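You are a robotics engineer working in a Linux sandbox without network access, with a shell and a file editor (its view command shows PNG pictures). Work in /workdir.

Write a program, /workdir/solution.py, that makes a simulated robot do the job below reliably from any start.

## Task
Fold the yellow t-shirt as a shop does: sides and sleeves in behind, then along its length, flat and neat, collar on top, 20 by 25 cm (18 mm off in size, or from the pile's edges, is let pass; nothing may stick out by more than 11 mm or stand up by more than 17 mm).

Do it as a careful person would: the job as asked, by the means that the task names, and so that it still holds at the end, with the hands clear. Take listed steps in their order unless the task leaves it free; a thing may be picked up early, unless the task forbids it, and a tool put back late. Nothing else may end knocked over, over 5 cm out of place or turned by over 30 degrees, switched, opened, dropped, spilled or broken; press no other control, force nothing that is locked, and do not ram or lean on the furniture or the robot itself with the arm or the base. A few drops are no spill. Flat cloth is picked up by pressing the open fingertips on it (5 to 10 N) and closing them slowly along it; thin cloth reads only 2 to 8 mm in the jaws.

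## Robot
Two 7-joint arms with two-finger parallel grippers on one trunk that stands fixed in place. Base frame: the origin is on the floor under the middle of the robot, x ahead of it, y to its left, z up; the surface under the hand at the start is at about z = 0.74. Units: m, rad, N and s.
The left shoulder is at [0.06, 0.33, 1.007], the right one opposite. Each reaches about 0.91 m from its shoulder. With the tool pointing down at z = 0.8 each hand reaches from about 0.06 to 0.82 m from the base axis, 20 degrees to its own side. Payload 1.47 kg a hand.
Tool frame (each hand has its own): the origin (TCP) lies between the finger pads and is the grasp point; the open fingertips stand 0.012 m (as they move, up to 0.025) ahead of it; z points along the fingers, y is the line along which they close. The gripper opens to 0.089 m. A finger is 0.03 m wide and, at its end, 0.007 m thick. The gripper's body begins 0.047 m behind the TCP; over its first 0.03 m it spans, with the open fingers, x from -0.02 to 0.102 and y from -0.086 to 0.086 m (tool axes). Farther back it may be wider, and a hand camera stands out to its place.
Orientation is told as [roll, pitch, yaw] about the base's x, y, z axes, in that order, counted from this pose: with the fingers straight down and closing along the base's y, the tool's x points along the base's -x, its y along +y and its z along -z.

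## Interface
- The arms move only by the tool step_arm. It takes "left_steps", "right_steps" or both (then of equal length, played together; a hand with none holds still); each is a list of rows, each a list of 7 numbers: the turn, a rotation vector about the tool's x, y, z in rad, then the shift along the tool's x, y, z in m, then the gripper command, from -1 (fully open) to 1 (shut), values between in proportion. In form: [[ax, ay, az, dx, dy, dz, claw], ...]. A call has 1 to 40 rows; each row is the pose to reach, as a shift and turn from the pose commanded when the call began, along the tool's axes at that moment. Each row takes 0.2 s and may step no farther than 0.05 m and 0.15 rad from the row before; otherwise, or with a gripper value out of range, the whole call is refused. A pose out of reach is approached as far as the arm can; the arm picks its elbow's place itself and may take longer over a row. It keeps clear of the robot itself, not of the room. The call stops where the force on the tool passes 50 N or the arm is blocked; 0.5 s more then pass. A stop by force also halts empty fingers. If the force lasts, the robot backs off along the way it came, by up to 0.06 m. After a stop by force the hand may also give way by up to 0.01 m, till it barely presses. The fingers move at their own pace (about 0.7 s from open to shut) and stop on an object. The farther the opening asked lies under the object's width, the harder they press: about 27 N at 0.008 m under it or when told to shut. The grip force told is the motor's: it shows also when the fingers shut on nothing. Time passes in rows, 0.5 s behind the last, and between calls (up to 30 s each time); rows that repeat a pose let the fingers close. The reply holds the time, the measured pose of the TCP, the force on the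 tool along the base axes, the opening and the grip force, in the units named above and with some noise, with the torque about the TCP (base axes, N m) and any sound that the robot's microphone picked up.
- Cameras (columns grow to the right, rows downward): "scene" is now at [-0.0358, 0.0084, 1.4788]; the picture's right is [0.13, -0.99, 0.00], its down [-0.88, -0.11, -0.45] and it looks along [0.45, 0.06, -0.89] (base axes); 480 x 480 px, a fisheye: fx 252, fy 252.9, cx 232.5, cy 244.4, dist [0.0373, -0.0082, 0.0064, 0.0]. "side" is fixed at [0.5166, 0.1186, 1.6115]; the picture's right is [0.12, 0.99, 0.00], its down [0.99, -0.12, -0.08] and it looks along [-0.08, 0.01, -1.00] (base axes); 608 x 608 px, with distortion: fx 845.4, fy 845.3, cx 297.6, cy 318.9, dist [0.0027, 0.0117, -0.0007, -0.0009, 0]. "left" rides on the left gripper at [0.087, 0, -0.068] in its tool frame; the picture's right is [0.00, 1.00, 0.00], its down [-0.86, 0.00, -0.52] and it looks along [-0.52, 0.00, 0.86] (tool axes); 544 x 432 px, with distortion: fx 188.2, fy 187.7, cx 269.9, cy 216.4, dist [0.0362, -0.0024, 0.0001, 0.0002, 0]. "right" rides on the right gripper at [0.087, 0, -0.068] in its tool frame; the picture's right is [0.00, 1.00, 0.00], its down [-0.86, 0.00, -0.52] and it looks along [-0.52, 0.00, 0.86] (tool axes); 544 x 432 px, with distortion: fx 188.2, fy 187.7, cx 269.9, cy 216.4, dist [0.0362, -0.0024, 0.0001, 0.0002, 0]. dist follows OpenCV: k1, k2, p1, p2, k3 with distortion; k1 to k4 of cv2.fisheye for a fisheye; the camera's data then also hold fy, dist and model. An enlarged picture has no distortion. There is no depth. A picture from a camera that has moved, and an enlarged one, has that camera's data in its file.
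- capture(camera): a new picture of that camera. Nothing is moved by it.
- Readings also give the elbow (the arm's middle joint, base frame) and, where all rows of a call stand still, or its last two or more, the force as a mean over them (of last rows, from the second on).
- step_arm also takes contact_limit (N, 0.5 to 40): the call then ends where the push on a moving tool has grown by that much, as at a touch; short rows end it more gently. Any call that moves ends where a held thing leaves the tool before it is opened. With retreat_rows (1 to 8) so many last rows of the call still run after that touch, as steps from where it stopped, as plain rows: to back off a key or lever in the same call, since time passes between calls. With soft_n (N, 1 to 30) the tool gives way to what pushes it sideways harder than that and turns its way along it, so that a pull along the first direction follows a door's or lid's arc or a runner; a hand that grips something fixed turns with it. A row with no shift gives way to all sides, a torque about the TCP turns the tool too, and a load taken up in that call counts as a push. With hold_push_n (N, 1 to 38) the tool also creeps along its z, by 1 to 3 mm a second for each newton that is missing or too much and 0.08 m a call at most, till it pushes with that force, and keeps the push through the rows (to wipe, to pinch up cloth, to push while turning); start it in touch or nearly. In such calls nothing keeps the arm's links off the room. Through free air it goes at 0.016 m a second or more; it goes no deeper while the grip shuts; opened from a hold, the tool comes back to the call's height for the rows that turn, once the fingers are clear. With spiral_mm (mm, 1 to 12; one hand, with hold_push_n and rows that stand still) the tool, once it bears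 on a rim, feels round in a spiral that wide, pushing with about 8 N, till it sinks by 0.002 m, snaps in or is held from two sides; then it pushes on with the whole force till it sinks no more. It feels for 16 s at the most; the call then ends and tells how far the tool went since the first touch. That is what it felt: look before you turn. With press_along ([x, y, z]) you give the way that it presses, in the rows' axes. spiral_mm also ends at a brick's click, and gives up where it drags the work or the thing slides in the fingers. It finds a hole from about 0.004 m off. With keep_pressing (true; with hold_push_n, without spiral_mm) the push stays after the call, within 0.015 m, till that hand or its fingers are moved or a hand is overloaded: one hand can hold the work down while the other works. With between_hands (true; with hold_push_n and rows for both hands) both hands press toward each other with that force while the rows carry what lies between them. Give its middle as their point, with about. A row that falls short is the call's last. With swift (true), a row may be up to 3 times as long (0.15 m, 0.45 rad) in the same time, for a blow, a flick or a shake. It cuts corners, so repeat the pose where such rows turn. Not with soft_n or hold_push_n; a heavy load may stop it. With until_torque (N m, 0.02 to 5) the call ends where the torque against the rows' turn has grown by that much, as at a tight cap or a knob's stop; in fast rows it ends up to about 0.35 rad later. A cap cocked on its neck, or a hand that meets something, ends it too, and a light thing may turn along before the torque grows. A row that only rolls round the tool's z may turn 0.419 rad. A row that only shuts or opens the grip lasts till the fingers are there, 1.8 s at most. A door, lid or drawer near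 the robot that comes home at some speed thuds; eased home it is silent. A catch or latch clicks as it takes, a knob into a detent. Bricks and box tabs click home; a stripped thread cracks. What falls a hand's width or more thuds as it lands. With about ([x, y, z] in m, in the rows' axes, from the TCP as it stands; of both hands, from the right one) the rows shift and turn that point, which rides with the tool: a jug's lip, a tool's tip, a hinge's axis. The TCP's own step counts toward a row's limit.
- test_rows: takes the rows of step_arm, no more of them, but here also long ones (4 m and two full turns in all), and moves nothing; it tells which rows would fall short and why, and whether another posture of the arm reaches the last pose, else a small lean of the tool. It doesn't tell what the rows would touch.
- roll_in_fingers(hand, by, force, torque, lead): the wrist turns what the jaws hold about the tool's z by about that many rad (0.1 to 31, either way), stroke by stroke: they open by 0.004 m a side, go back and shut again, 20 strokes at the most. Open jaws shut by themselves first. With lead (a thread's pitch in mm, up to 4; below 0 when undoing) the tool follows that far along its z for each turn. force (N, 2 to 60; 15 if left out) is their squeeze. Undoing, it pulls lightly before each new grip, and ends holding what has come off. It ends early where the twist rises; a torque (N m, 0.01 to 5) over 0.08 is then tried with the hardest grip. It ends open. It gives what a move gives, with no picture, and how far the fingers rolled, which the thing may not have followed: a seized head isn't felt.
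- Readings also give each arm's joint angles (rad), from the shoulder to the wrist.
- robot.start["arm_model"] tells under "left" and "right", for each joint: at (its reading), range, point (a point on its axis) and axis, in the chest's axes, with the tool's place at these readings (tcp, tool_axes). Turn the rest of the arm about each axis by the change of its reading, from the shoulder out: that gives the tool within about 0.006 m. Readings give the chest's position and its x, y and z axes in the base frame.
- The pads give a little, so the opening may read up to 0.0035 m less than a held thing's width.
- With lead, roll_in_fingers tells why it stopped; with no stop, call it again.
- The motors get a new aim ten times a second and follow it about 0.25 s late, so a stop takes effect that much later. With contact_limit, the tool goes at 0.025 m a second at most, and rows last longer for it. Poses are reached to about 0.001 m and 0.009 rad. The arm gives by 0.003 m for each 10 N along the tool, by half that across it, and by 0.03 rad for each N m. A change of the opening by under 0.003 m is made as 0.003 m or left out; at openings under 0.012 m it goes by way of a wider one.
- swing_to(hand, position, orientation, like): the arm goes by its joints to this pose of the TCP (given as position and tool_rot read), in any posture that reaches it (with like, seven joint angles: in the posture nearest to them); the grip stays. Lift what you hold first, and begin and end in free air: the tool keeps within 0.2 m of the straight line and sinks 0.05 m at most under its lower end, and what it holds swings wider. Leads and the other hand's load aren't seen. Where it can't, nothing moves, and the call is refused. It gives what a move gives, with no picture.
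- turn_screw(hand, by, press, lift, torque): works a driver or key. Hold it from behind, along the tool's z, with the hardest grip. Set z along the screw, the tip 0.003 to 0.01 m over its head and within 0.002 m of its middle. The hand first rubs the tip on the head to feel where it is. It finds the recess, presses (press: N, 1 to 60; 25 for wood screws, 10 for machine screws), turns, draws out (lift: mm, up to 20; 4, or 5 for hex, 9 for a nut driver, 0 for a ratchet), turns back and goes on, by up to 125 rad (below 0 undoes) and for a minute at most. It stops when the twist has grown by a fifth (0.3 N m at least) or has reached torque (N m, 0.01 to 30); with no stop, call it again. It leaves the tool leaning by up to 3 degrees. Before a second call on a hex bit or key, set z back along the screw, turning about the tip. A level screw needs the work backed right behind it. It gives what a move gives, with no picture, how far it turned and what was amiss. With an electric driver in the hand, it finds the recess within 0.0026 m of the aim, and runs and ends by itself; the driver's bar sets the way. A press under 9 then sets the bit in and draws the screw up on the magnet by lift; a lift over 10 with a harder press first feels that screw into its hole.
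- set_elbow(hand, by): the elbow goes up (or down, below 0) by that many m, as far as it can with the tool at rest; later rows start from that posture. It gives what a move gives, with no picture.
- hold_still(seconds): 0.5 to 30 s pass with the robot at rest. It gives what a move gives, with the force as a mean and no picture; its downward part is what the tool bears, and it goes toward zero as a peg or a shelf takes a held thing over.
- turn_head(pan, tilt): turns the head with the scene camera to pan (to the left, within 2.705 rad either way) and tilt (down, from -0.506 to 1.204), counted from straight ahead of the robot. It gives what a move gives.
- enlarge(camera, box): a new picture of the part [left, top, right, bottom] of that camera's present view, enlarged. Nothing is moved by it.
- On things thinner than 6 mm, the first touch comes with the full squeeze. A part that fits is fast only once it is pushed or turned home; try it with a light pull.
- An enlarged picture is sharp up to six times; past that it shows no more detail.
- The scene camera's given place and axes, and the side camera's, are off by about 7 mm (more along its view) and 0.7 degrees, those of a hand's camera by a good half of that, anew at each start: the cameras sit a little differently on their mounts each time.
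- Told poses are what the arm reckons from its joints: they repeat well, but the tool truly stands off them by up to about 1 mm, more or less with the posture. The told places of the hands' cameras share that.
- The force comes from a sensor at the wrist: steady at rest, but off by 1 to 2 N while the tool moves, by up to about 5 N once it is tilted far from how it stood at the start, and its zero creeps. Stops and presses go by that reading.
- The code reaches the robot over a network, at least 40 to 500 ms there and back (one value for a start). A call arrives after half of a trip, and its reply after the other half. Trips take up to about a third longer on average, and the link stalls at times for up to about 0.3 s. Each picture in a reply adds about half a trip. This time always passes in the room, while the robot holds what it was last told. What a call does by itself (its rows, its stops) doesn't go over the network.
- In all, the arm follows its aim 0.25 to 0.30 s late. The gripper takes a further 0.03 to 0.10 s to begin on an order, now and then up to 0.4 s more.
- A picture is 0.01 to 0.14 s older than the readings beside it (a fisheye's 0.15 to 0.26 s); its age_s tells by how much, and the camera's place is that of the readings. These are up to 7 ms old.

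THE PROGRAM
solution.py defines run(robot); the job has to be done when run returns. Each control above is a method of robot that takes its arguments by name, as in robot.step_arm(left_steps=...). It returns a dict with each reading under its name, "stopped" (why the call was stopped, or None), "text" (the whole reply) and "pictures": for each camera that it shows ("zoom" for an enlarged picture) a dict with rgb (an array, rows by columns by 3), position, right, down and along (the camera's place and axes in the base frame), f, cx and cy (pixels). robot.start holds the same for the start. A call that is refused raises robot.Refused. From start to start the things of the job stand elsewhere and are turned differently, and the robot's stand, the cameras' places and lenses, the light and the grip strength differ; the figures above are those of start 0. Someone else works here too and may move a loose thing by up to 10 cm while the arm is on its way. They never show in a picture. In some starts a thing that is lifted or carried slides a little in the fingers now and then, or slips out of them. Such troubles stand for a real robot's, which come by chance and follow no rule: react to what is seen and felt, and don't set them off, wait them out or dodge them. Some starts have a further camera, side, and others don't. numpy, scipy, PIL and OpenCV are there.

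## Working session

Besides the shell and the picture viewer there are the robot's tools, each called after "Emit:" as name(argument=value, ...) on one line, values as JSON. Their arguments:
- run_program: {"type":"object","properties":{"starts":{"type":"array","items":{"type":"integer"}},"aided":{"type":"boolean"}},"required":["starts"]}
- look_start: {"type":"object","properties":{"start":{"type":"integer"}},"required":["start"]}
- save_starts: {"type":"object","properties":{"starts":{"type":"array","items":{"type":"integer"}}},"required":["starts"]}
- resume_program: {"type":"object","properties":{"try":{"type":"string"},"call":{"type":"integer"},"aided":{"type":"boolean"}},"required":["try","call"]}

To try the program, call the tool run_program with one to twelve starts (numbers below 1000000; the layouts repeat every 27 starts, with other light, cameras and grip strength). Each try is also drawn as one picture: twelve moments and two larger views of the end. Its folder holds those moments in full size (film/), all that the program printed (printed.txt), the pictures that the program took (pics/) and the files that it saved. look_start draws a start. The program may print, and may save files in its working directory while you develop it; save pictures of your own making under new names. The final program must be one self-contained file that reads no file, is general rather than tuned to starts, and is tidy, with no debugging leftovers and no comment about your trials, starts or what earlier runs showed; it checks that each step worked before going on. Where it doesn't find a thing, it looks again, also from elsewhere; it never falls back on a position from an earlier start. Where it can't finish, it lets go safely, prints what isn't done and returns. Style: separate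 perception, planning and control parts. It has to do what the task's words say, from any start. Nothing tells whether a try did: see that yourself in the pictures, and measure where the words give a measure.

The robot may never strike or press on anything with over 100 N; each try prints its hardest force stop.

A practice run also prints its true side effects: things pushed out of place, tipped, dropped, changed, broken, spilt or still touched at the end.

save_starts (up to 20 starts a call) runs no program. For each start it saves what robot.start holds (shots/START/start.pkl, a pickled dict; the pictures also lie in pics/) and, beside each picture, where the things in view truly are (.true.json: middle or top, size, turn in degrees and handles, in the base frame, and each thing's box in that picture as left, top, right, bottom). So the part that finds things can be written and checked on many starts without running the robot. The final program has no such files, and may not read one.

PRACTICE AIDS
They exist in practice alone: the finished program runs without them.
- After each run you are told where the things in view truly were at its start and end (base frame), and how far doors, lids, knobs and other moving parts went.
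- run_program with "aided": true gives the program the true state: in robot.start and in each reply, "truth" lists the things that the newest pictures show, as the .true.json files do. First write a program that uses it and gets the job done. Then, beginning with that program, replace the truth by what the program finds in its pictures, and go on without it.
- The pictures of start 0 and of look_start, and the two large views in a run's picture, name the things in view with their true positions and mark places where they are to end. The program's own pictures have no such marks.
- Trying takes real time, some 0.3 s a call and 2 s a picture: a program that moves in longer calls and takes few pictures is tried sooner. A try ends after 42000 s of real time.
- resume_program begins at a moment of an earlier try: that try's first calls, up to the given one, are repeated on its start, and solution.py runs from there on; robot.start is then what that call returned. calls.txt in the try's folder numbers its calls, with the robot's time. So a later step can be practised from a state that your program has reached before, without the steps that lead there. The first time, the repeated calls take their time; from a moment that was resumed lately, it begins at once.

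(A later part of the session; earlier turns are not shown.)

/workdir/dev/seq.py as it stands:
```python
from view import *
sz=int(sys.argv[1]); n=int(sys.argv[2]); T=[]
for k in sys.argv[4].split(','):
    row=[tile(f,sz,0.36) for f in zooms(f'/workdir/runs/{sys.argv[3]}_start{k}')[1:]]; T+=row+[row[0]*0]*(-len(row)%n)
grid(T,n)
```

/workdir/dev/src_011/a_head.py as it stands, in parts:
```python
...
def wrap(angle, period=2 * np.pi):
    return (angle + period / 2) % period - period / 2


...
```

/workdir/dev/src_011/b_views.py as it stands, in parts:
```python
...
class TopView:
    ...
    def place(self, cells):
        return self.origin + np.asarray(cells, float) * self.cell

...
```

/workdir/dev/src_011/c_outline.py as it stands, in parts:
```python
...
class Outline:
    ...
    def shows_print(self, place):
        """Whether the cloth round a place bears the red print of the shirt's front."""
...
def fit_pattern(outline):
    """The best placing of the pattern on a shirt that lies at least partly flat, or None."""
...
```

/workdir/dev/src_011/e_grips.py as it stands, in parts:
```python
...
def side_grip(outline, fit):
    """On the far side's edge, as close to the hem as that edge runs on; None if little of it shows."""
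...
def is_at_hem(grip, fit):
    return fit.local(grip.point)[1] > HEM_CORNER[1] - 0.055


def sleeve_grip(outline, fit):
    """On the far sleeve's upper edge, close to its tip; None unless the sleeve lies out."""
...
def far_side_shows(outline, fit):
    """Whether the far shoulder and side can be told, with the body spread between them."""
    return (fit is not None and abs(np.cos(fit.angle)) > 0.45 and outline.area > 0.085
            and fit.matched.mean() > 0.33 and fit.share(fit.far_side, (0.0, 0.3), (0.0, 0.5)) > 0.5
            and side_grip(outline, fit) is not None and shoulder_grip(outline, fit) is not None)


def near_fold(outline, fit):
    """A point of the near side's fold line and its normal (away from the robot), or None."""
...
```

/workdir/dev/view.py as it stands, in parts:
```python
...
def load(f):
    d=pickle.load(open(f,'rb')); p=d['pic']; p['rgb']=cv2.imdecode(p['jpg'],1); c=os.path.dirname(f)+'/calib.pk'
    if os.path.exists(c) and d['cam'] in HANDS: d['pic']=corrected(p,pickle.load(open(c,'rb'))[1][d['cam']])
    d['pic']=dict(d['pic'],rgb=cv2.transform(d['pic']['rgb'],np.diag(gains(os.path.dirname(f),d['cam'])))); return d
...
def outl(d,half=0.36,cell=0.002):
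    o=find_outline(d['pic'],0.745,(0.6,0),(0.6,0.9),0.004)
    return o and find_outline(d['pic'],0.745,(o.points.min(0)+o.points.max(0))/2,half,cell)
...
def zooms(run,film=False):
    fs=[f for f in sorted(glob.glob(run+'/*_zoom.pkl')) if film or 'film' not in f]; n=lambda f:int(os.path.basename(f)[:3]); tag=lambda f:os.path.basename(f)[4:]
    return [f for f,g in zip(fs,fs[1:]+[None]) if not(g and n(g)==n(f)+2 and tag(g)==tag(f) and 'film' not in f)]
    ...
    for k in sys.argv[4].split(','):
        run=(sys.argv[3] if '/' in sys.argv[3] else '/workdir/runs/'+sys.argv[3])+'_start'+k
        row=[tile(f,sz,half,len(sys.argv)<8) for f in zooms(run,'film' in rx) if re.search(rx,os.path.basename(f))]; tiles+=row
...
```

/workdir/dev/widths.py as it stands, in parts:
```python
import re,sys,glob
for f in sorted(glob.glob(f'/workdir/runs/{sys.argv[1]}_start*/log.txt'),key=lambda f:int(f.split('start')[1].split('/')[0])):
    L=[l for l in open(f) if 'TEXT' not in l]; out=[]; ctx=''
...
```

View /workdir/dev/t.png

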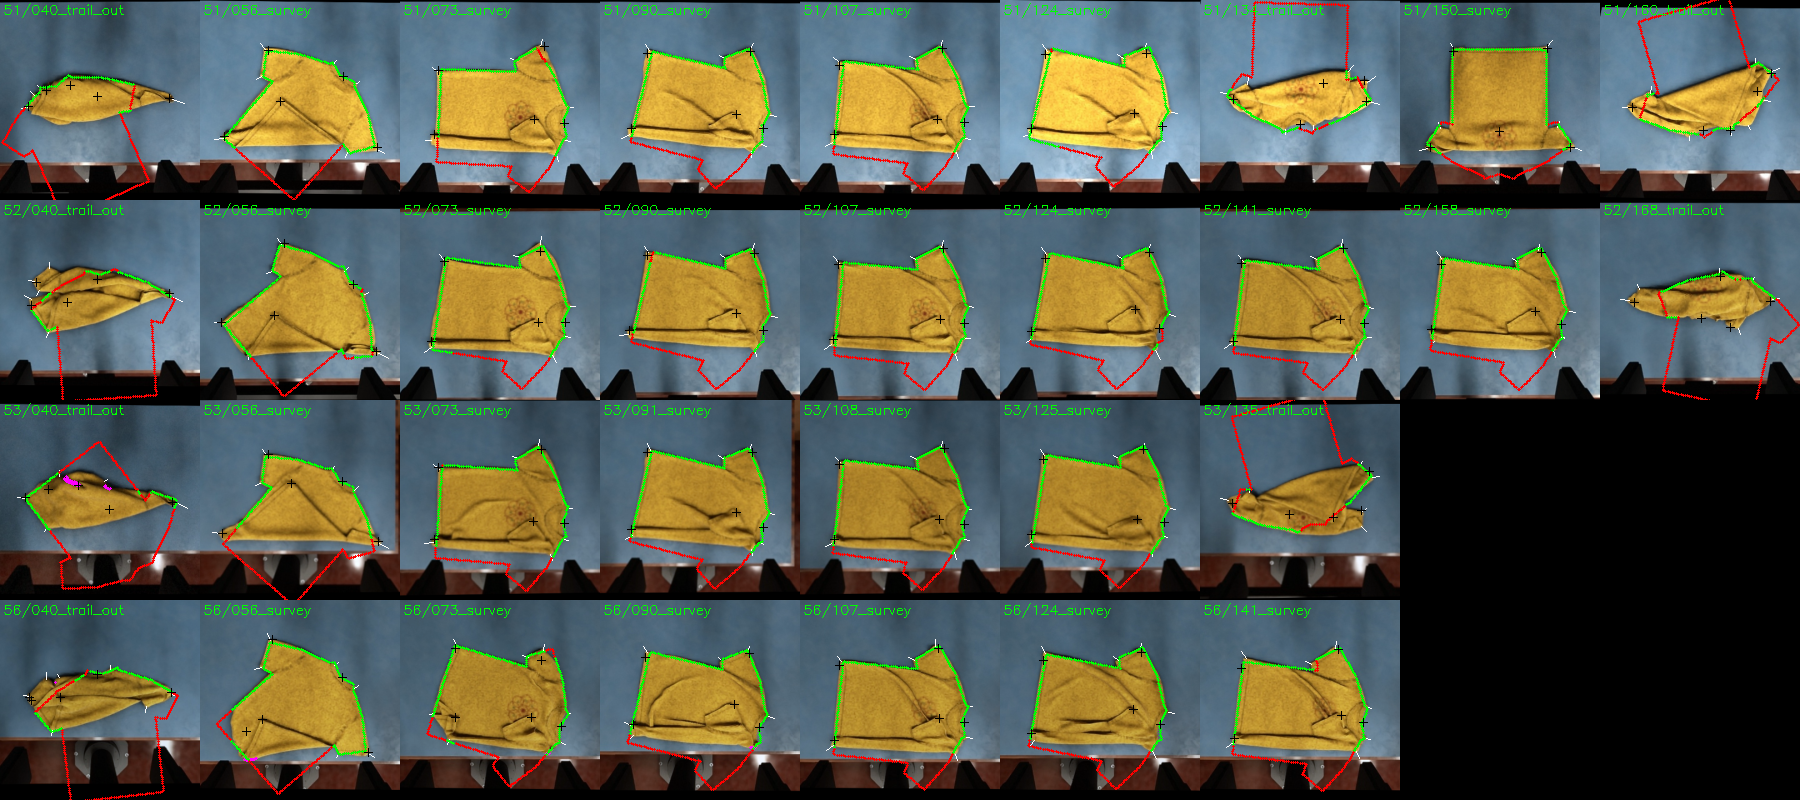

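```bash
cd /workdir/dev; cat > t10.py <<'EOF'
from view import *
for r in sorted(glob.glob('/workdir/runs/'+sys.argv[1]+'_start*')):
    var=open(r+'/log.txt').readline().strip(); print(r[-8:],var.replace("'",""))
    for f in zooms(r)[1:]:
        if 'survey' not in f: continue
        d=load(f); o=outl(d); ft=o and fit_pattern(o)
        if not far_side_shows(o,ft): continue
        local = ft.local(o.points) * [-ft.far_side, 1]
        b = local[o.sure & (local[:, 0] > 0) & (local[:, 1] > 0.07) & (local[:, 1] < 0.42)]
        if len(b)<20: continue
        line=np.polyfit(b[:,1],b[:,0],1); bulge=b[:,0]-np.polyval(line,b[:,1])
        g=side_grip(o,ft); sl=sleeve_grip(o,ft)
        print('  ',f[-19:-16],'UP  ' if o.shows_print(ft.place(PRINT_MIDDLE)) else 'down','n',len(b),'u',np.polyval(line,[0.07,0.42]).round(3),'bulge %.3f'%np.abs(bulge).max(),'fold',near_fold(o,ft) is not None,'sleeve',sl is not None,'hem',is_at_hem(g,ft),'ang %.2f'%wrap(ft.angle,np.pi),'match %.2f'%ft.matched.mean(),'xmin %.3f'%o.points[:,0].min())
EOF
python t10.py 013; python seq.py 200 9 013 54,55,57,58,59
```

```text
start120 {HEM_RISE: 0.03, LENGTH_ARC: 0.06, LANDING_LEAN: 0.35, SIDE_BITE: 0.014, SLEEVE_BITE: 0.014}
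   056 down n 117 u [0.265 0.007] bulge 0.081 fold False sleeve True hem False ang 0.80 match 0.64 xmin 0.400
   072 down n 92 u [0.095 0.165] bulge 0.009 fold False sleeve True hem True ang -0.30 match 0.67 xmin 0.434
   089 down n 91 u [0.107 0.127] bulge 0.005 fold True sleeve True hem True ang -0.12 match 0.63 xmin 0.446
   106 UP   n 91 u [0.101 0.137] bulge 0.006 fold False sleeve True hem True ang -0.18 match 0.52 xmin 0.440
   123 down n 90 u [0.08  0.109] bulge 0.003 fold True sleeve True hem True ang -0.11 match 0.53 xmin 0.454
   136 down n 90 u [0.037 0.019] bulge 0.004 fold False sleeve False hem True ang -0.07 match 0.36 xmin 0.454
_start51 {HEM_RISE: 0.042, LENGTH_ARC: 0.06, LANDING_LEAN: 0.35, TWIST: -0.8, DRIFT: 0.0, FLANKS: (False, False, True), SIDE_BITE: 0.014, SLEEVE_BITE: 0.014}
   056 down n 122 u [ 0.286 -0.047] bulge 0.096 fold False sleeve True hem True ang 0.85 match 0.69 xmin 0.302
   073 UP   n 90 u [0.114 0.117] bulge 0.003 fold True sleeve True hem True ang -0.05 match 0.59 xmin 0.374
   090 down n 91 u [0.098 0.143] bulge 0.005 fold False sleeve True hem True ang -0.24 match 0.65 xmin 0.376
   107 down n 90 u [0.114 0.134] bulge 0.002 fold True sleeve True hem True ang -0.11 match 0.65 xmin 0.378
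   124 down n 92 u [0.108 0.163] bulge 0.004 fold False sleeve True hem True ang -0.25 match 0.72 xmin 0.374
_start52 {HEM_RISE: 0.03, LENGTH_ARC: 0.09, LANDING_LEAN: 0.55}
   056 down n 127 u [0.271 0.006] bulge 0.067 fold False sleeve True hem True ang 0.70 match 0.71 xmin 0.308
   073 UP   n 90 u [0.12  0.154] bulge 0.003 fold False sleeve True hem True ang -0.15 match 0.72 xmin 0.378
   090 down n 91 u [0.091 0.148] bulge 0.003 fold False sleeve True hem True ang -0.24 match 0.62 xmin 0.380
   107 UP   n 89 u [0.118 0.135] bulge 0.003 fold True sleeve True hem True ang -0.10 match 0.65 xmin 0.378
   124 down n 90 u [0.093 0.148] bulge 0.004 fold False sleeve True hem True ang -0.21 match 0.61 xmin 0.376
   141 UP   n 89 u [0.119 0.141] bulge 0.003 fold False sleeve True hem True ang -0.13 match 0.66 xmin 0.380
   158 down n 90 u [0.106 0.138] bulge 0.006 fold False sleeve True hem True ang -0.15 match 0.64 xmin 0.386
_start53 {HEM_RISE: 0.03, LENGTH_ARC: 0.12, LANDING_LEAN: 0.55, TWIST: -0.8, DRIFT: 0.0, FLANKS: (False, False, True)}
   056 down n 101 u [ 0.263 -0.138] bulge 0.059 fold False sleeve True hem True ang 0.85 match 0.51 xmin 0.348
   073 UP   n 89 u [0.119 0.13 ] bulge 0.003 fold True sleeve True hem True ang -0.08 match 0.65 xmin 0.380
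   091 down n 92 u [0.088 0.141] bulge 0.002 fold False sleeve True hem True ang -0.24 match 0.65 xmin 0.376
   108 down n 89 u [0.11  0.141] bulge 0.003 fold False sleeve True hem True ang -0.12 match 0.66 xmin 0.382
   125 down n 90 u [0.115 0.148] bulge 0.004 fold False sleeve True hem True ang -0.17 match 0.66 xmin 0.382
_start54 {HEM_RISE: 0.042, LENGTH_ARC: 0.06, LANDING_LEAN: 0.55}
   056 down n 133 u [0.275 0.003] bulge 0.078 fold False sleeve True hem True ang 0.79 match 0.69 xmin 0.320
   074 UP   n 91 u [0.112 0.14 ] bulge 0.003 fold False sleeve True hem True ang -0.16 match 0.66 xmin 0.381
   091 down n 90 u [0.106 0.126] bulge 0.006 fold True sleeve True hem True ang -0.13 match 0.62 xmin 0.377
_start55 {HEM_RISE: 0.042, LENGTH_ARC: 0.09, LANDING_LEAN: 0.55, TWIST: -0.8, DRIFT: 0.0, FLANKS: (False, False, True), SIDE_BITE: 0.014, SLEEVE_BITE: 0.014}
   056 down n 123 u [ 0.275 -0.048] bulge 0.099 fold False sleeve True hem True ang 0.83 match 0.67 xmin 0.310
   075 down n 89 u [0.114 0.139] bulge 0.002 fold False sleeve True hem True ang -0.12 match 0.66 xmin 0.380
   092 down n 90 u [0.117 0.141] bulge 0.006 fold False sleeve True hem True ang -0.13 match 0.62 xmin 0.382
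   109 UP   n 91 u [0.106 0.139] bulge 0.004 fold False sleeve True hem True ang -0.16 match 0.63 xmin 0.380
   126 down n 90 u [0.096 0.126] bulge 0.007 fold True sleeve True hem True ang -0.18 match 0.59 xmin 0.382
_start56 {HEM_RISE: 0.03, LENGTH_ARC: 0.12, LANDING_LEAN: 0.35, SIDE_BITE: 0.014, SLEEVE_BITE: 0.014}
   056 down n 134 u [0.274 0.02 ] bulge 0.082 fold False sleeve True hem False ang 0.72 match 0.67 xmin 0.378
   073 UP   n 97 u [0.112 0.155] bulge 0.030 fold False sleeve True hem True ang -0.30 match 0.62 xmin 0.384
   090 down n 92 u [0.081 0.136] bulge 0.007 fold False sleeve True hem True ang -0.24 match 0.63 xmin 0.388
   107 UP   n 89 u [0.119 0.137] bulge 0.004 fold False sleeve True hem True ang -0.10 match 0.66 xmin 0.392
   124 down n 92 u [0.082 0.148] bulge 0.005 fold False sleeve True hem True ang -0.19 match 0.65 xmin 0.390
   141 UP   n 90 u [0.106 0.131] bulge 0.005 fold True sleeve True hem True ang -0.12 match 0.62 xmin 0.392
_start57 {HEM_RISE: 0.03, LENGTH_ARC: 0.06, LANDING_LEAN: 0.35, TWIST: -0.8, DRIFT: 0.0, FLANKS: (False, False, True)}
   056 down n 110 u [ 0.27 -0.12] bulge 0.087 fold False sleeve True hem True ang 0.89 match 0.53 xmin 0.392
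   073 UP   n 90 u [0.123 0.127] bulge 0.006 fold True sleeve True hem True ang -0.04 match 0.61 xmin 0.396
   090 down n 92 u [0.096 0.155] bulge 0.005 fold False sleeve True hem True ang -0.21 match 0.70 xmin 0.400
   107 UP   n 90 u [0.107 0.133] bulge 0.004 fold True sleeve True hem True ang -0.13 match 0.64 xmin 0.388
   124 down n 92 u [0.101 0.154] bulge 0.005 fold False sleeve True hem True ang -0.23 match 0.69 xmin 0.390
   141 UP   n 90 u [0.106 0.134] bulge 0.003 fold True sleeve True hem True ang -0.15 match 0.65 xmin 0.390
   158 down n 92 u [0.095 0.142] bulge 0.009 fold False sleeve True hem True ang -0.17 match 0.63 xmin 0.395
_start58 {HEM_RISE: 0.042, LENGTH_ARC: 0.09, LANDING_LEAN: 0.35}
   056 down n 137 u [ 0.281 -0.002] bulge 0.084 fold False sleeve True hem True ang 0.78 match 0.74 xmin 0.300
   073 UP   n 91 u [0.107 0.155] bulge 0.002 fold False sleeve True hem True ang -0.21 match 0.65 xmin 0.378
   090 down n 91 u [0.099 0.134] bulge 0.008 fold True sleeve True hem True ang -0.17 match 0.63 xmin 0.386
_start59 {HEM_RISE: 0.042, LENGTH_ARC: 0.12, LANDING_LEAN: 0.35, TWIST: -0.8, DRIFT: 0.0, FLANKS: (False, False, True)}
   057 UP   n 83 u [ 0.257 -0.035] bulge 0.067 fold False sleeve True hem True ang 0.86 match 0.62 xmin 0.306
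   074 UP   n 90 u [0.096 0.123] bulge 0.010 fold True sleeve True hem True ang -0.14 match 0.64 xmin 0.370
   091 UP   n 91 u [0.099 0.139] bulge 0.006 fold False sleeve True hem True ang -0.20 match 0.65 xmin 0.378
   108 UP   n 89 u [0.097 0.119] bulge 0.004 fold True sleeve True hem True ang -0.14 match 0.63 xmin 0.380
   125 down n 91 u [0.104 0.137] bulge 0.008 fold False sleeve True hem True ang -0.20 match 0.64 xmin 0.382
   142 UP   n 90 u [0.114 0.14 ] bulge 0.002 fold False sleeve True hem True ang -0.15 match 0.62 xmin 0.376
_start60 {HEM_RISE: 0.03, LENGTH_ARC: 0.06, LANDING_LEAN: 0.55, SIDE_BITE: 0.014, SLEEVE_BITE: 0.014}
   056 down n 130 u [0.274 0.033] bulge 0.074 fold False sleeve True hem True ang 0.73 match 0.73 xmin 0.282
   073 UP   n 91 u [0.121 0.161] bulge 0.005 fold False sleeve True hem True ang -0.19 match 0.71 xmin 0.376
   090 down n 91 u [0.091 0.138] bulge 0.006 fold False sleeve True hem True ang -0.23 match 0.63 xmin 0.374
   107 UP   n 90 u [0.116 0.143] bulge 0.002 fold False sleeve True hem True ang -0.15 match 0.66 xmin 0.376
   124 down n 91 u [0.091 0.137] bulge 0.007 fold False sleeve True hem True ang -0.24 match 0.61 xmin 0.372
   141 UP   n 90 u [0.115 0.149] bulge 0.006 fold False sleeve True hem True ang -0.13 match 0.62 xmin 0.376
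   158 down n 91 u [0.098 0.142] bulge 0.005 fold False sleeve True hem True ang -0.22 match 0.60 xmin 0.372
_start61 {HEM_RISE: 0.03, LENGTH_ARC: 0.09, LANDING_LEAN: 0.55, TWIST: -0.8, DRIFT: 0.0, FLANKS: (False, False, True), SIDE_BITE: 0.014, SLEEVE_BITE: 0.014}
   056 down n 124 u [ 0.275 -0.027] bulge 0.088 fold False sleeve True hem True ang 0.81 match 0.70 xmin 0.388
   073 UP   n 90 u [0.115 0.159] bulge 0.003 fold False sleeve True hem True ang -0.18 match 0.69 xmin 0.402
   090 down n 90 u [0.104 0.14 ] bulge 0.004 fold False sleeve True hem True ang -0.18 match 0.65 xmin 0.402
   107 UP   n 90 u [0.112 0.137] bulge 0.002 fold False sleeve True hem True ang -0.14 match 0.65 xmin 0.396
   124 down n 91 u [0.11  0.138] bulge 0.009 fold False sleeve True hem True ang -0.16 match 0.63 xmin 0.402
   141 UP   n 90 u [0.104 0.143] bulge 0.003 fold False sleeve True hem True ang -0.18 match 0.59 xmin 0.396
   159 down n 91 u [0.102 0.142] bulge 0.005 fold False sleeve True hem True ang -0.19 match 0.59 xmin 0.404
```

View /workdir/dev/t.png

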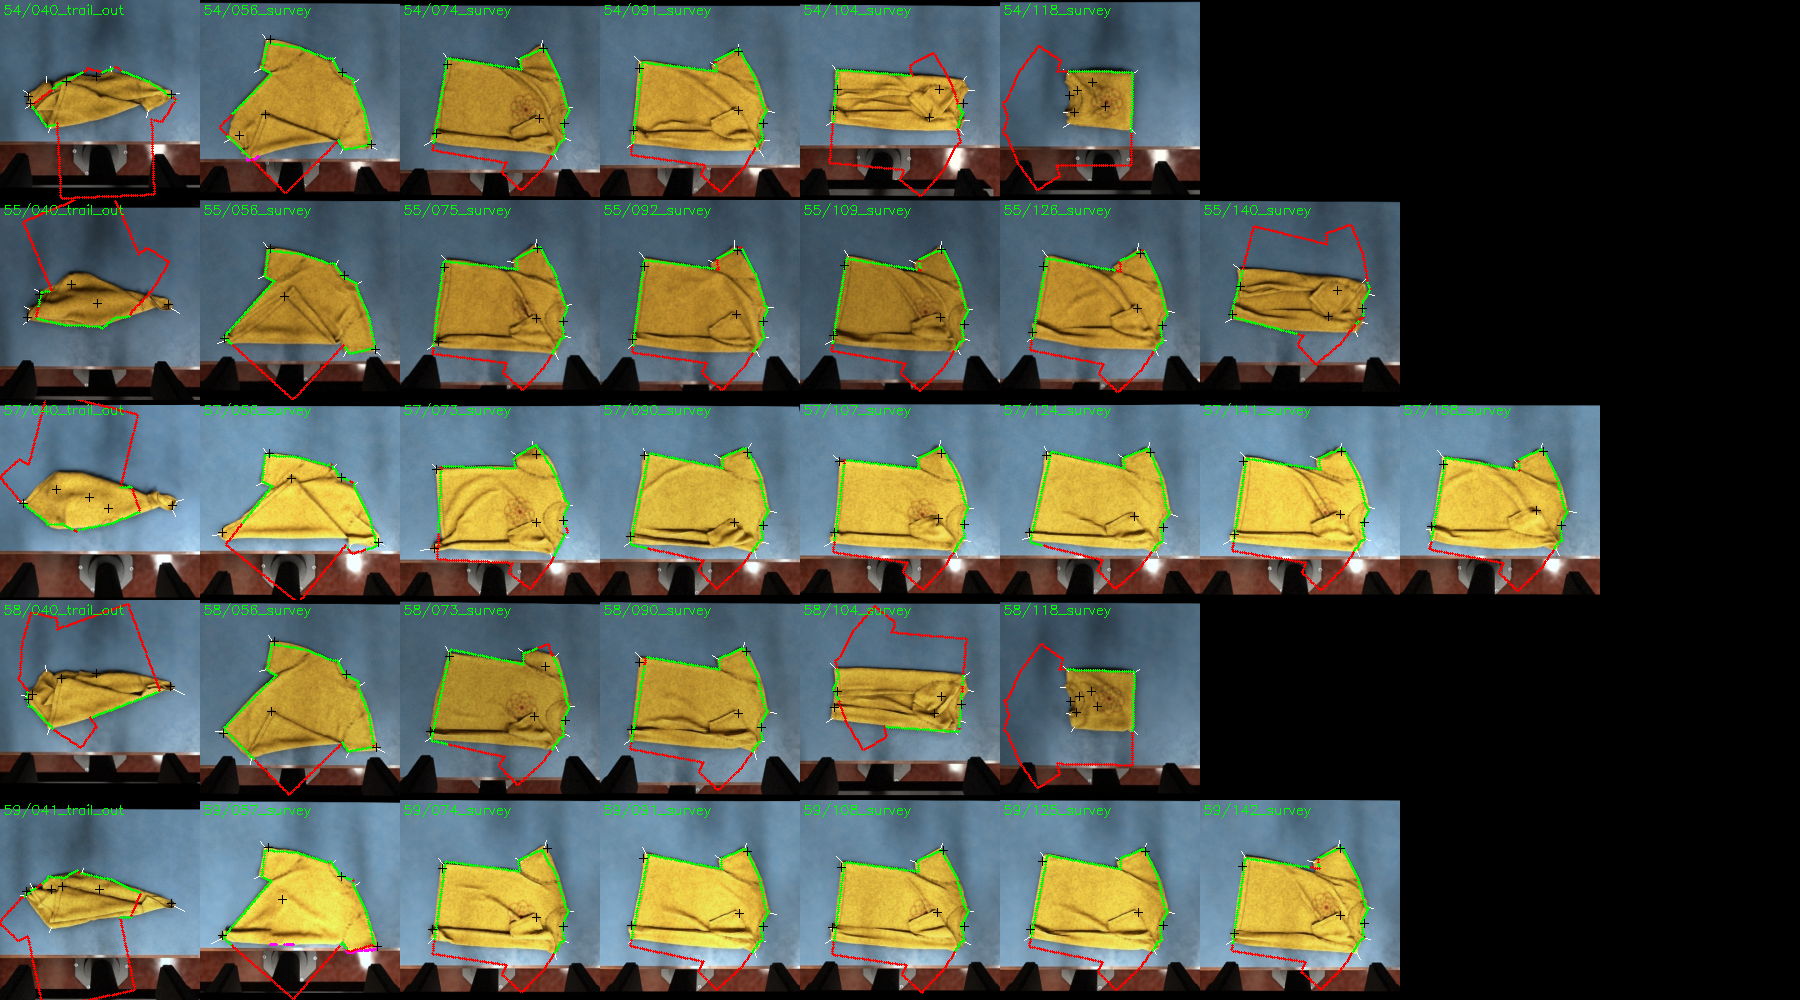

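```bash
cd /workdir/dev; python view.py 300 6 013 52 'hang_and_lay_film|survey' 0.3 nofit; sed -n '/^lay_by_side/,$p' ../runs/013_start52/log.txt | grep -v TEXT | cut -c1-260 | head -62
```

```text
lay_by_side t 85.0 [[0.452, 0.047, 0.754], [0.428, 0.236, 0.753], [0.711, 0.011, 0.746], [0.322, -0.322, 0.763]] [0.566, -0.236, 0.742] top 0.769 open 0.79
take t 85.0 [[0.452, 0.047, 0.754], [0.428, 0.236, 0.753], [0.711, 0.011, 0.746], [0.322, -0.322, 0.763]] [0.566, -0.236, 0.742] top 0.769 open 0.79
   grips {'left': ([0.439, 0.221], [0.77, 0.64]), 'right': ([0.663, -0.109], [0.64, -0.77])}
  [57] step_arm t88.3 w1280 |l [0.442, 0.225, 0.848] F[0.1, -0.2, 0.4] o0.0443 q[0.6, -0.0, -0.4, 2.4, 0.0, 0.8, -0.7] |r [0.662, -0.108, 0.85] F[-0.3, 0.3, 0.2] o0.0450 q[0.2, 0.7, 0.2, 1.3, -0.1, 1.1, -0.3] 
  [60] step_arm t90.0 w1305 |l [0.445, 0.227, 0.764] F[-1.5, 1.5, 9.5] o0.0453 q[0.7, 0.2, -0.4, 2.5, 0.3, 0.5, -0.8] |r [0.664, -0.11, 0.765] F[-0.9, -0.2, 4.0] o0.0453 q[0.2, 0.9, 0.2, 1.4, -0.1, 0.9, -0.3] 
  [61] step_arm t91.8 w1367 |l [0.43, 0.213, 0.766] F[1.4, 1.2, 7.1] o0.0037 q[0.7, 0.2, -0.4, 2.5, 0.2, 0.5, -0.8] |r [0.651, -0.094, 0.767] F[0.5, -1.1, 4.3] o0.0040 q[0.2, 0.8, 0.2, 1.4, -0.1, 0.9, -0.3] 
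hang_and_lay t 91.8 [[0.453, 0.048, 0.754], [0.42, 0.225, 0.752], [0.714, 0.006, 0.747], [0.323, -0.32, 0.763]] [0.569, -0.23, 0.744] top 0.768 open 0.77
  [62] step_arm t96.9 w1521 |l [0.836, 0.192, 1.216] F[0.1, -0.7, 0.3] o0.0031 q[0.4, 0.6, -0.4, 1.0, 0.3, 0.6, -1.6] |r [0.841, -0.19, 1.2] F[-0.2, -0.2, -0.3] o0.0040 q[0.1, 0.6, 0.1, 1.0, -0.1, 0.6, 0.2] 
  [64] step_arm t99.0 w1579 |l [0.836, 0.216, 1.215] F[0.0, -2.1, 0.1] o0.0031 q[0.4, 0.6, -0.4, 1.1, 0.4, 0.6, -1.6] |r [0.842, -0.214, 1.2] F[0.0, 1.3, -0.7] o0.0040 q[0.1, 0.6, 0.1, 1.1, -0.0, 0.6, 0.1] stopped in row 7 (right hand): the force on the tool c
  [65] step_arm t99.9 w1604 |l [0.836, 0.209, 1.215] F[0.1, -0.8, 0.0] o0.0031 q[0.4, 0.6, -0.4, 1.0, 0.4, 0.6, -1.6] |r [0.842, -0.207, 1.2] F[-0.5, -0.1, -0.5] o0.0040 q[0.1, 0.6, 0.1, 1.1, -0.0, 0.6, 0.2] 
  [66] step_arm t103.9 w1741 |l [0.41, 0.205, 0.8] F[0.1, 0.0, 0.2] o0.0031 q[0.7, 0.0, -0.3, 2.6, -0.0, 0.5, -1.2] |r [0.409, -0.202, 0.783] F[0.4, -0.1, -0.1] o0.0040 q[0.2, 0.1, 0.1, 2.6, -0.0, 0.5, 0.4] 
  [68] step_arm t105.8 w1815 |l [0.427, 0.204, 0.783] F[-0.2, -0.1, 0.2] o0.0031 q[0.7, 0.1, -0.3, 2.6, 0.1, 0.5, -1.3] 
  [69] step_arm t108.0 w1882 |l [0.457, 0.205, 0.888] F[0.1, -0.1, 0.3] o0.0400 q[0.6, -0.1, -0.3, 2.4, -0.0, 0.8, -1.2] |r [0.41, -0.236, 0.888] F[0.2, -0.1, 0.4] o0.0397 q[0.2, -0.3, 0.1, 2.5, 0.0, 0.8, 0.2] 
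survey t 108.0 [[0.719, 0.173, 0.742], [0.431, 0.221, 0.756], [0.499, -0.162, 0.75], [0.755, -0.172, 0.741]] [0.498, -0.262, 0.742] top 0.763 open 0.82
  [70] step_arm t111.1 w1894 |l [0.42, 0.5, 1.043] F[0.1, 0.3, 0.6] o0.0887 q[0.2, -0.3, -0.6, 2.1, -0.2, 1.3, -0.3] |r [0.419, -0.499, 1.042] F[0.2, 0.1, 0.5] o0.0887 q[-0.1, -0.3, -0.3, 2.1, -0.1, 1.3, -0.3] 
  [72] step_arm t114.8 w1910 |r [0.497, -0.02, 1.168] F[-0.1, 0.2, 0.2] o0.0887 q[0.3, 0.0, 0.4, 1.5, -0.2, 1.3, 0.7] 
lay_by_side t 114.8 [[0.719, 0.173, 0.742], [0.431, 0.221, 0.756], [0.499, -0.162, 0.75], [0.755, -0.172, 0.741]] [0.498, -0.262, 0.742] top 0.763 open 0.82
take t 114.8 [[0.719, 0.173, 0.742], [0.431, 0.221, 0.756], [0.499, -0.162, 0.75], [0.755, -0.172, 0.741]] [0.498, -0.262, 0.742] top 0.763 open 0.82
   grips {'left': ([0.72, 0.151], [0.99, -0.15]), 'right': ([0.626, -0.256], [-0.15, -0.99])}
  [74] step_arm t119.0 w1925 |l [0.725, 0.158, 0.852] F[0.0, 0.3, 0.0] o0.0450 q[0.3, 0.9, -0.2, 1.0, 0.4, 1.3, -1.7] |r [0.626, -0.254, 0.849] F[-0.4, -0.1, 0.4] o0.0456 q[-0.0, 0.5, 0.2, 1.8, -0.0, 0.9, 0.3] 
  [77] step_arm t120.6 w1951 |l [0.724, 0.155, 0.767] F[-0.4, 0.1, 4.4] o0.0450 q[0.3, 1.1, -0.2, 1.0, 0.3, 1.2, -1.6] |r [0.626, -0.253, 0.765] F[-2.6, 0.4, 4.5] o0.0456 q[-0.0, 0.6, 0.2, 1.8, -0.0, 0.7, 0.3] 
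  [78] step_arm t122.4 w2043 |l [0.702, 0.159, 0.768] F[1.1, 0.1, 3.4] o0.0028 q[0.4, 1.0, -0.2, 1.2, 0.4, 1.1, -1.7] |r [0.631, -0.232, 0.767] F[-0.5, -1.6, 5.0] o0.0047 q[0.0, 0.6, 0.2, 1.8, -0.0, 0.7, 0.3] 
hang_and_lay t 122.4 [[0.704, 0.174, 0.743], [0.435, 0.22, 0.756], [0.504, -0.161, 0.752], [0.753, -0.176, 0.741]] [0.515, -0.25, 0.749] top 0.774 open 0.79
  [79] step_arm t126.8 w2289 |l [0.812, 0.124, 1.228] F[-0.1, -0.8, 0.0] o0.0028 q[0.5, 0.6, -0.4, 1.0, 0.3, 0.7, -1.4] |r [0.85, -0.27, 1.2] F[-0.5, -0.3, -0.8] o0.0043 q[0.0, 0.6, 0.1, 1.1, -0.1, 0.6, 0.1] 
  [81] step_arm t128.9 w2382 |l [0.809, 0.148, 1.228] F[0.3, -2.5, -0.2] o0.0028 q[0.5, 0.5, -0.3, 1.1, 0.3, 0.6, -1.5] |r [0.853, -0.295, 1.2] F[-0.7, 1.0, -0.2] o0.0043 q[-0.1, 0.6, 0.1, 1.0, -0.1, 0.6, 0.1] stopped in row 7 (right hand): the force on the to
  [82] step_arm t129.9 w2421 |l [0.81, 0.141, 1.229] F[-0.1, -0.9, 0.2] o0.0028 q[0.5, 0.5, -0.3, 1.1, 0.3, 0.6, -1.5] |r [0.852, -0.287, 1.2] F[-0.1, 0.5, -0.2] o0.0043 q[-0.0, 0.6, 0.1, 1.1, -0.1, 0.6, 0.1] 
  [83] step_arm t134.7 w2609 |l [0.411, 0.137, 0.814] F[0.0, -0.2, 0.3] o0.0028 q[0.8, 0.0, -0.3, 2.5, 0.0, 0.6, -1.1] |r [0.41, -0.286, 0.784] F[-0.5, 0.3, 0.1] o0.0043 q[-0.0, -0.0, 0.1, 2.7, 0.0, 0.5, 0.1] 
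  [85] step_arm t136.5 w2693 |l [0.44, 0.137, 0.784] F[-0.1, -0.4, 0.6] o0.0028 q[0.7, 0.2, -0.2, 2.4, 0.1, 0.5, -1.2] 
  [86] step_arm t139.3 w2772 |l [0.47, 0.137, 0.889] F[0.2, -0.2, 0.2] o0.0400 q[0.8, 0.0, -0.3, 2.2, 0.0, 0.9, -1.1] |r [0.41, -0.322, 0.887] F[0.1, 0.1, -0.1] o0.0397 q[-0.1, -0.3, 0.1, 2.6, 0.0, 0.8, 0.0] 
survey t 139.3 [[0.452, 0.153, 0.75], [0.72, 0.09, 0.742], [0.73, -0.296, 0.743], [0.512, -0.23, 0.746]] [0.451, -0.327, 0.742] top 0.769 open 0.78
  [87] step_arm t142.3 w2783 |l [0.419, 0.501, 1.044] F[0.1, 0.0, 0.4] o0.0887 q[0.2, -0.3, -0.6, 2.1, -0.2, 1.3, -0.3] |r [0.42, -0.502, 1.041] F[-0.4, -0.2, -0.2] o0.0887 q[-0.2, -0.3, -0.2, 2.1, -0.1, 1.3, -0.4] 
  [89] step_arm t145.0 w2796 |r [0.471, -0.094, 1.168] F[0.5, -0.3, -0.3] o0.0887 q[0.0, -0.2, 0.5, 1.8, -0.1, 1.3, 0.5] 
lay_by_side t 145.0 [[0.452, 0.153, 0.75], [0.72, 0.09, 0.742], [0.73, -0.296, 0.743], [0.512, -0.23, 0.746]] [0.451, -0.327, 0.742] top 0.769 open 0.78
take t 145.0 [[0.452, 0.153, 0.75], [0.72, 0.09, 0.742], [0.73, -0.296, 0.743], [0.512, -0.23, 0.746]] [0.451, -0.327, 0.742] top 0.769 open 0.78
   grips {'left': ([0.727, 0.066], [0.97, -0.25]), 'right': ([0.603, -0.341], [-0.25, -0.97])}
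  [91] step_arm t149.2 w2815 |l [0.723, 0.079, 0.852] F[0.0, -0.1, 0.4] o0.0450 q[0.4, 0.9, -0.2, 1.0, 0.5, 1.2, -1.5] |r [0.604, -0.34, 0.85] F[-0.5, 0.0, 0.0] o0.0453 q[-0.2, 0.4, 0.2, 1.9, -0.0, 0.8, 0.2] 
  [94] step_arm t150.8 w2844 |l [0.723, 0.079, 0.768] F[-0.6, 0.5, 3.6] o0.0450 q[0.4, 1.1, -0.1, 1.0, 0.5, 1.1, -1.5] |r [0.604, -0.34, 0.765] F[-0.6, 0.4, 4.0] o0.0456 q[-0.2, 0.5, 0.2, 2.0, -0.1, 0.6, 0.3] 
  [95] step_arm t152.6 w2914 |l [0.701, 0.079, 0.769] F[0.4, 0.0, 4.9] o0.0028 q[0.4, 1.0, -0.2, 1.2, 0.5, 1.0, -1.5] |r [0.609, -0.319, 0.767] F[-1.8, -1.3, 5.8] o0.0043 q[-0.2, 0.5, 0.2, 1.9, -0.1, 0.7, 0.3] 
hang_and_lay t 152.6 [[0.459, 0.153, 0.748], [0.7, 0.087, 0.741], [0.729, -0.299, 0.742], [0.514, -0.231, 0.746]] [0.461, -0.33, 0.742] top 0.766 open 0.76
  [96] step_arm t157.0 w3090 |l [0.835, 0.201, 1.217] F[-0.2, -0.7, 0.2] o0.0025 q[0.4, 0.6, -0.4, 1.0, 0.4, 0.6, -1.6] |r [0.846, -0.202, 1.2] F[-1.0, 0.3, -0.4] o0.0043 q[0.0, 0.6, 0.2, 1.0, -0.2, 0.6, 0.3] 
  [98] step_arm t158.7 w3149 |l [0.836, 0.214, 1.217] F[-0.2, -2.1, 0.3] o0.0025 q[0.4, 0.6, -0.4, 1.0, 0.4, 0.6, -1.6] |r [0.846, -0.216, 1.2] F[-0.2, 1.2, -0.3] o0.0043 q[0.0, 0.6, 0.2, 1.0, -0.2, 0.6, 0.2] stopped in row 5 (left hand): the force on the tool
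  [99] step_arm t160.2 w3204 |l [0.836, 0.206, 1.217] F[-0.2, -0.8, 0.0] o0.0025 q[0.4, 0.6, -0.4, 1.0, 0.4, 0.6, -1.6] |r [0.846, -0.207, 1.2] F[0.0, 0.3, 0.1] o0.0043 q[0.0, 0.6, 0.2, 1.0, -0.2, 0.6, 0.2] 
  [100] step_arm t165.0 w3408 |l [0.411, 0.204, 0.799] F[0.2, -0.4, 0.3] o0.0025 q[0.7, 0.0, -0.4, 2.6, -0.0, 0.5, -1.2] |r [0.411, -0.206, 0.782] F[-0.3, 0.4, -0.1] o0.0043 q[0.1, 0.1, 0.3, 2.6, -0.0, 0.5, 0.4] 
  [102] step_arm t166.9 w3501 |l [0.426, 0.203, 0.782] F[0.1, -0.2, 0.3] o0.0025 q[0.7, 0.1, -0.3, 2.6, 0.1, 0.5, -1.3] 
  [103] step_arm t169.1 w3574 |l [0.456, 0.204, 0.887] F[-0.1, 0.0, 0.0] o0.0400 q[0.7, -0.1, -0.3, 2.4, -0.0, 0.8, -1.2] |r [0.411, -0.24, 0.886] F[-0.7, 0.1, 0.1] o0.0403 q[0.0, -0.3, 0.2, 2.6, 0.1, 0.8, 0.2] 
survey t 169.1 [[0.699, 0.2, 0.742], [0.43, 0.219, 0.749], [0.504, -0.165, 0.75], [0.758, -0.176, 0.741]] [0.49, -0.253, 0.742] top 0.766 open 0.8
  [104] step_arm t172.1 w3587 |l [0.419, 0.5, 1.042] F[0.1, -0.2, 0.2] o0.0887 q[0.2, -0.3, -0.6, 2.1, -0.2, 1.3, -0.3] |r [0.42, -0.501, 1.042] F[-0.3, 0.3, -0.1] o0.0887 q[-0.2, -0.3, -0.2, 2.1, -0.1, 1.3, -0.4] 
  [106] step_arm t175.8 w3603 |r [0.486, -0.018, 1.167] F[-0.1, -0.1, 0.0] o0.0887 q[0.1, -0.0, 0.6, 1.6, -0.2, 1.3, 0.7] 
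lay_by_side t 175.8 [[0.699, 0.2, 0.742], [0.43, 0.219, 0.749], [0.504, -0.165, 0.75], [0.758, -0.176, 0.741]] [0.49, -0.253, 0.742] top 0.766 open 0.8
take t 175.8 [[0.699, 0.2, 0.742], [0.43, 0.219, 0.749], [0.504, -0.165, 0.75], [0.758, -0.176, 0.741]] [0.49, -0.253, 0.742] top 0.766 open 0.8
   grips {'left': ([0.705, 0.176], [0.99, -0.1]), 'right': ([0.62, -0.245], [-0.1, -0.99])}
  [108] step_arm t180.0 w3622 |l [0.708, 0.179, 0.848] F[0.2, 0.3, 0.2] o0.0453 q[0.4, 0.9, -0.2, 1.1, 0.2, 1.3, -1.5] |r [0.621, -0.244, 0.848] F[-0.1, -0.2, -0.3] o0.0450 q[-0.2, 0.5, 0.3, 1.8, -0.1, 0.9, 0.3] 
  [111] step_arm t181.6 w3649 |l [0.711, 0.179, 0.765] F[-1.0, 0.4, 4.2] o0.0453 q[0.3, 1.0, -0.2, 1.1, 0.2, 1.1, -1.5] |r [0.622, -0.245, 0.765] F[-3.7, -0.5, 7.7] o0.0453 q[-0.1, 0.6, 0.3, 1.8, -0.2, 0.7, 0.4] 
  [112] step_arm t183.4 w3729 |l [0.69, 0.18, 0.767] F[0.9, -0.2, 5.1] o0.0037 q[0.4, 0.9, -0.2, 1.3, 0.2, 1.0, -1.6] |r [0.625, -0.224, 0.767] F[-0.8, -1.8, 6.7] o0.0047 q[-0.1, 0.6, 0.3, 1.8, -0.2, 0.7, 0.4] 
hang_and_lay t 183.4 [[0.691, 0.2, 0.742], [0.433, 0.219, 0.749], [0.506, -0.163, 0.75], [0.758, -0.177, 0.741]] [0.504, -0.241, 0.752] top 0.774 open 0.77
  [113] step_arm t187.9 w3890 |l [0.811, 0.132, 1.23] F[0.0, -0.7, 0.0] o0.0031 q[0.4, 0.5, -0.3, 1.0, 0.2, 0.6, -1.4] |r [0.85, -0.276, 1.2] F[-0.2, -0.2, -0.7] o0.0028 q[-0.1, 0.6, 0.3, 1.1, -0.2, 0.6, 0.2] 
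  [115] step_arm t189.6 w3941 |l [0.809, 0.146, 1.229] F[0.5, -2.3, -0.2] o0.0031 q[0.4, 0.5, -0.3, 1.1, 0.2, 0.6, -1.4] |r [0.852, -0.29, 1.2] F[-1.0, 1.2, -1.0] o0.0028 q[-0.1, 0.6, 0.3, 1.1, -0.2, 0.6, 0.2] stopped in row 5 (right hand): the force on the to
  [116] step_arm t190.3 w3965 |l [0.81, 0.138, 1.229] F[0.0, -1.0, -0.1] o0.0031 q[0.4, 0.5, -0.3, 1.1, 0.2, 0.6, -1.4] |r [0.851, -0.283, 1.2] F[-0.5, -0.1, -0.5] o0.0028 q[-0.1, 0.6, 0.3, 1.1, -0.2, 0.6, 0.2] 
  [117] step_arm t195.2 w4126 |l [0.411, 0.134, 0.814] F[0.1, 0.1, 0.2] o0.0031 q[0.7, 0.0, -0.2, 2.5, 0.0, 0.6, -1.1] |r [0.411, -0.284, 0.781] F[-0.4, 0.3, 0.7] o0.0028 q[-0.2, 0.0, 0.3, 2.7, -0.0, 0.5, 0.1] 
  [119] step_arm t197.0 w4203 |l [0.44, 0.134, 0.784] F[0.0, -0.1, 0.5] o0.0031 q[0.7, 0.2, -0.2, 2.4, 0.1, 0.5, -1.1] 
  [120] step_arm t199.1 w4263 |l [0.47, 0.135, 0.888] F[0.1, 0.0, 0.4] o0.0397 q[0.6, 0.0, -0.2, 2.2, 0.0, 0.9, -1.1] |r [0.411, -0.318, 0.886] F[-0.4, 0.0, 0.4] o0.0400 q[-0.2, -0.3, 0.2, 2.6, 0.1, 0.8, -0.0] 
survey t 199.1 [[0.442, 0.143, 0.746], [0.706, 0.092, 0.742], [0.727, -0.285, 0.741], [0.522, -0.232, 0.751]] [0.454, -0.319, 0.742] top 0.775 open 0.76
```

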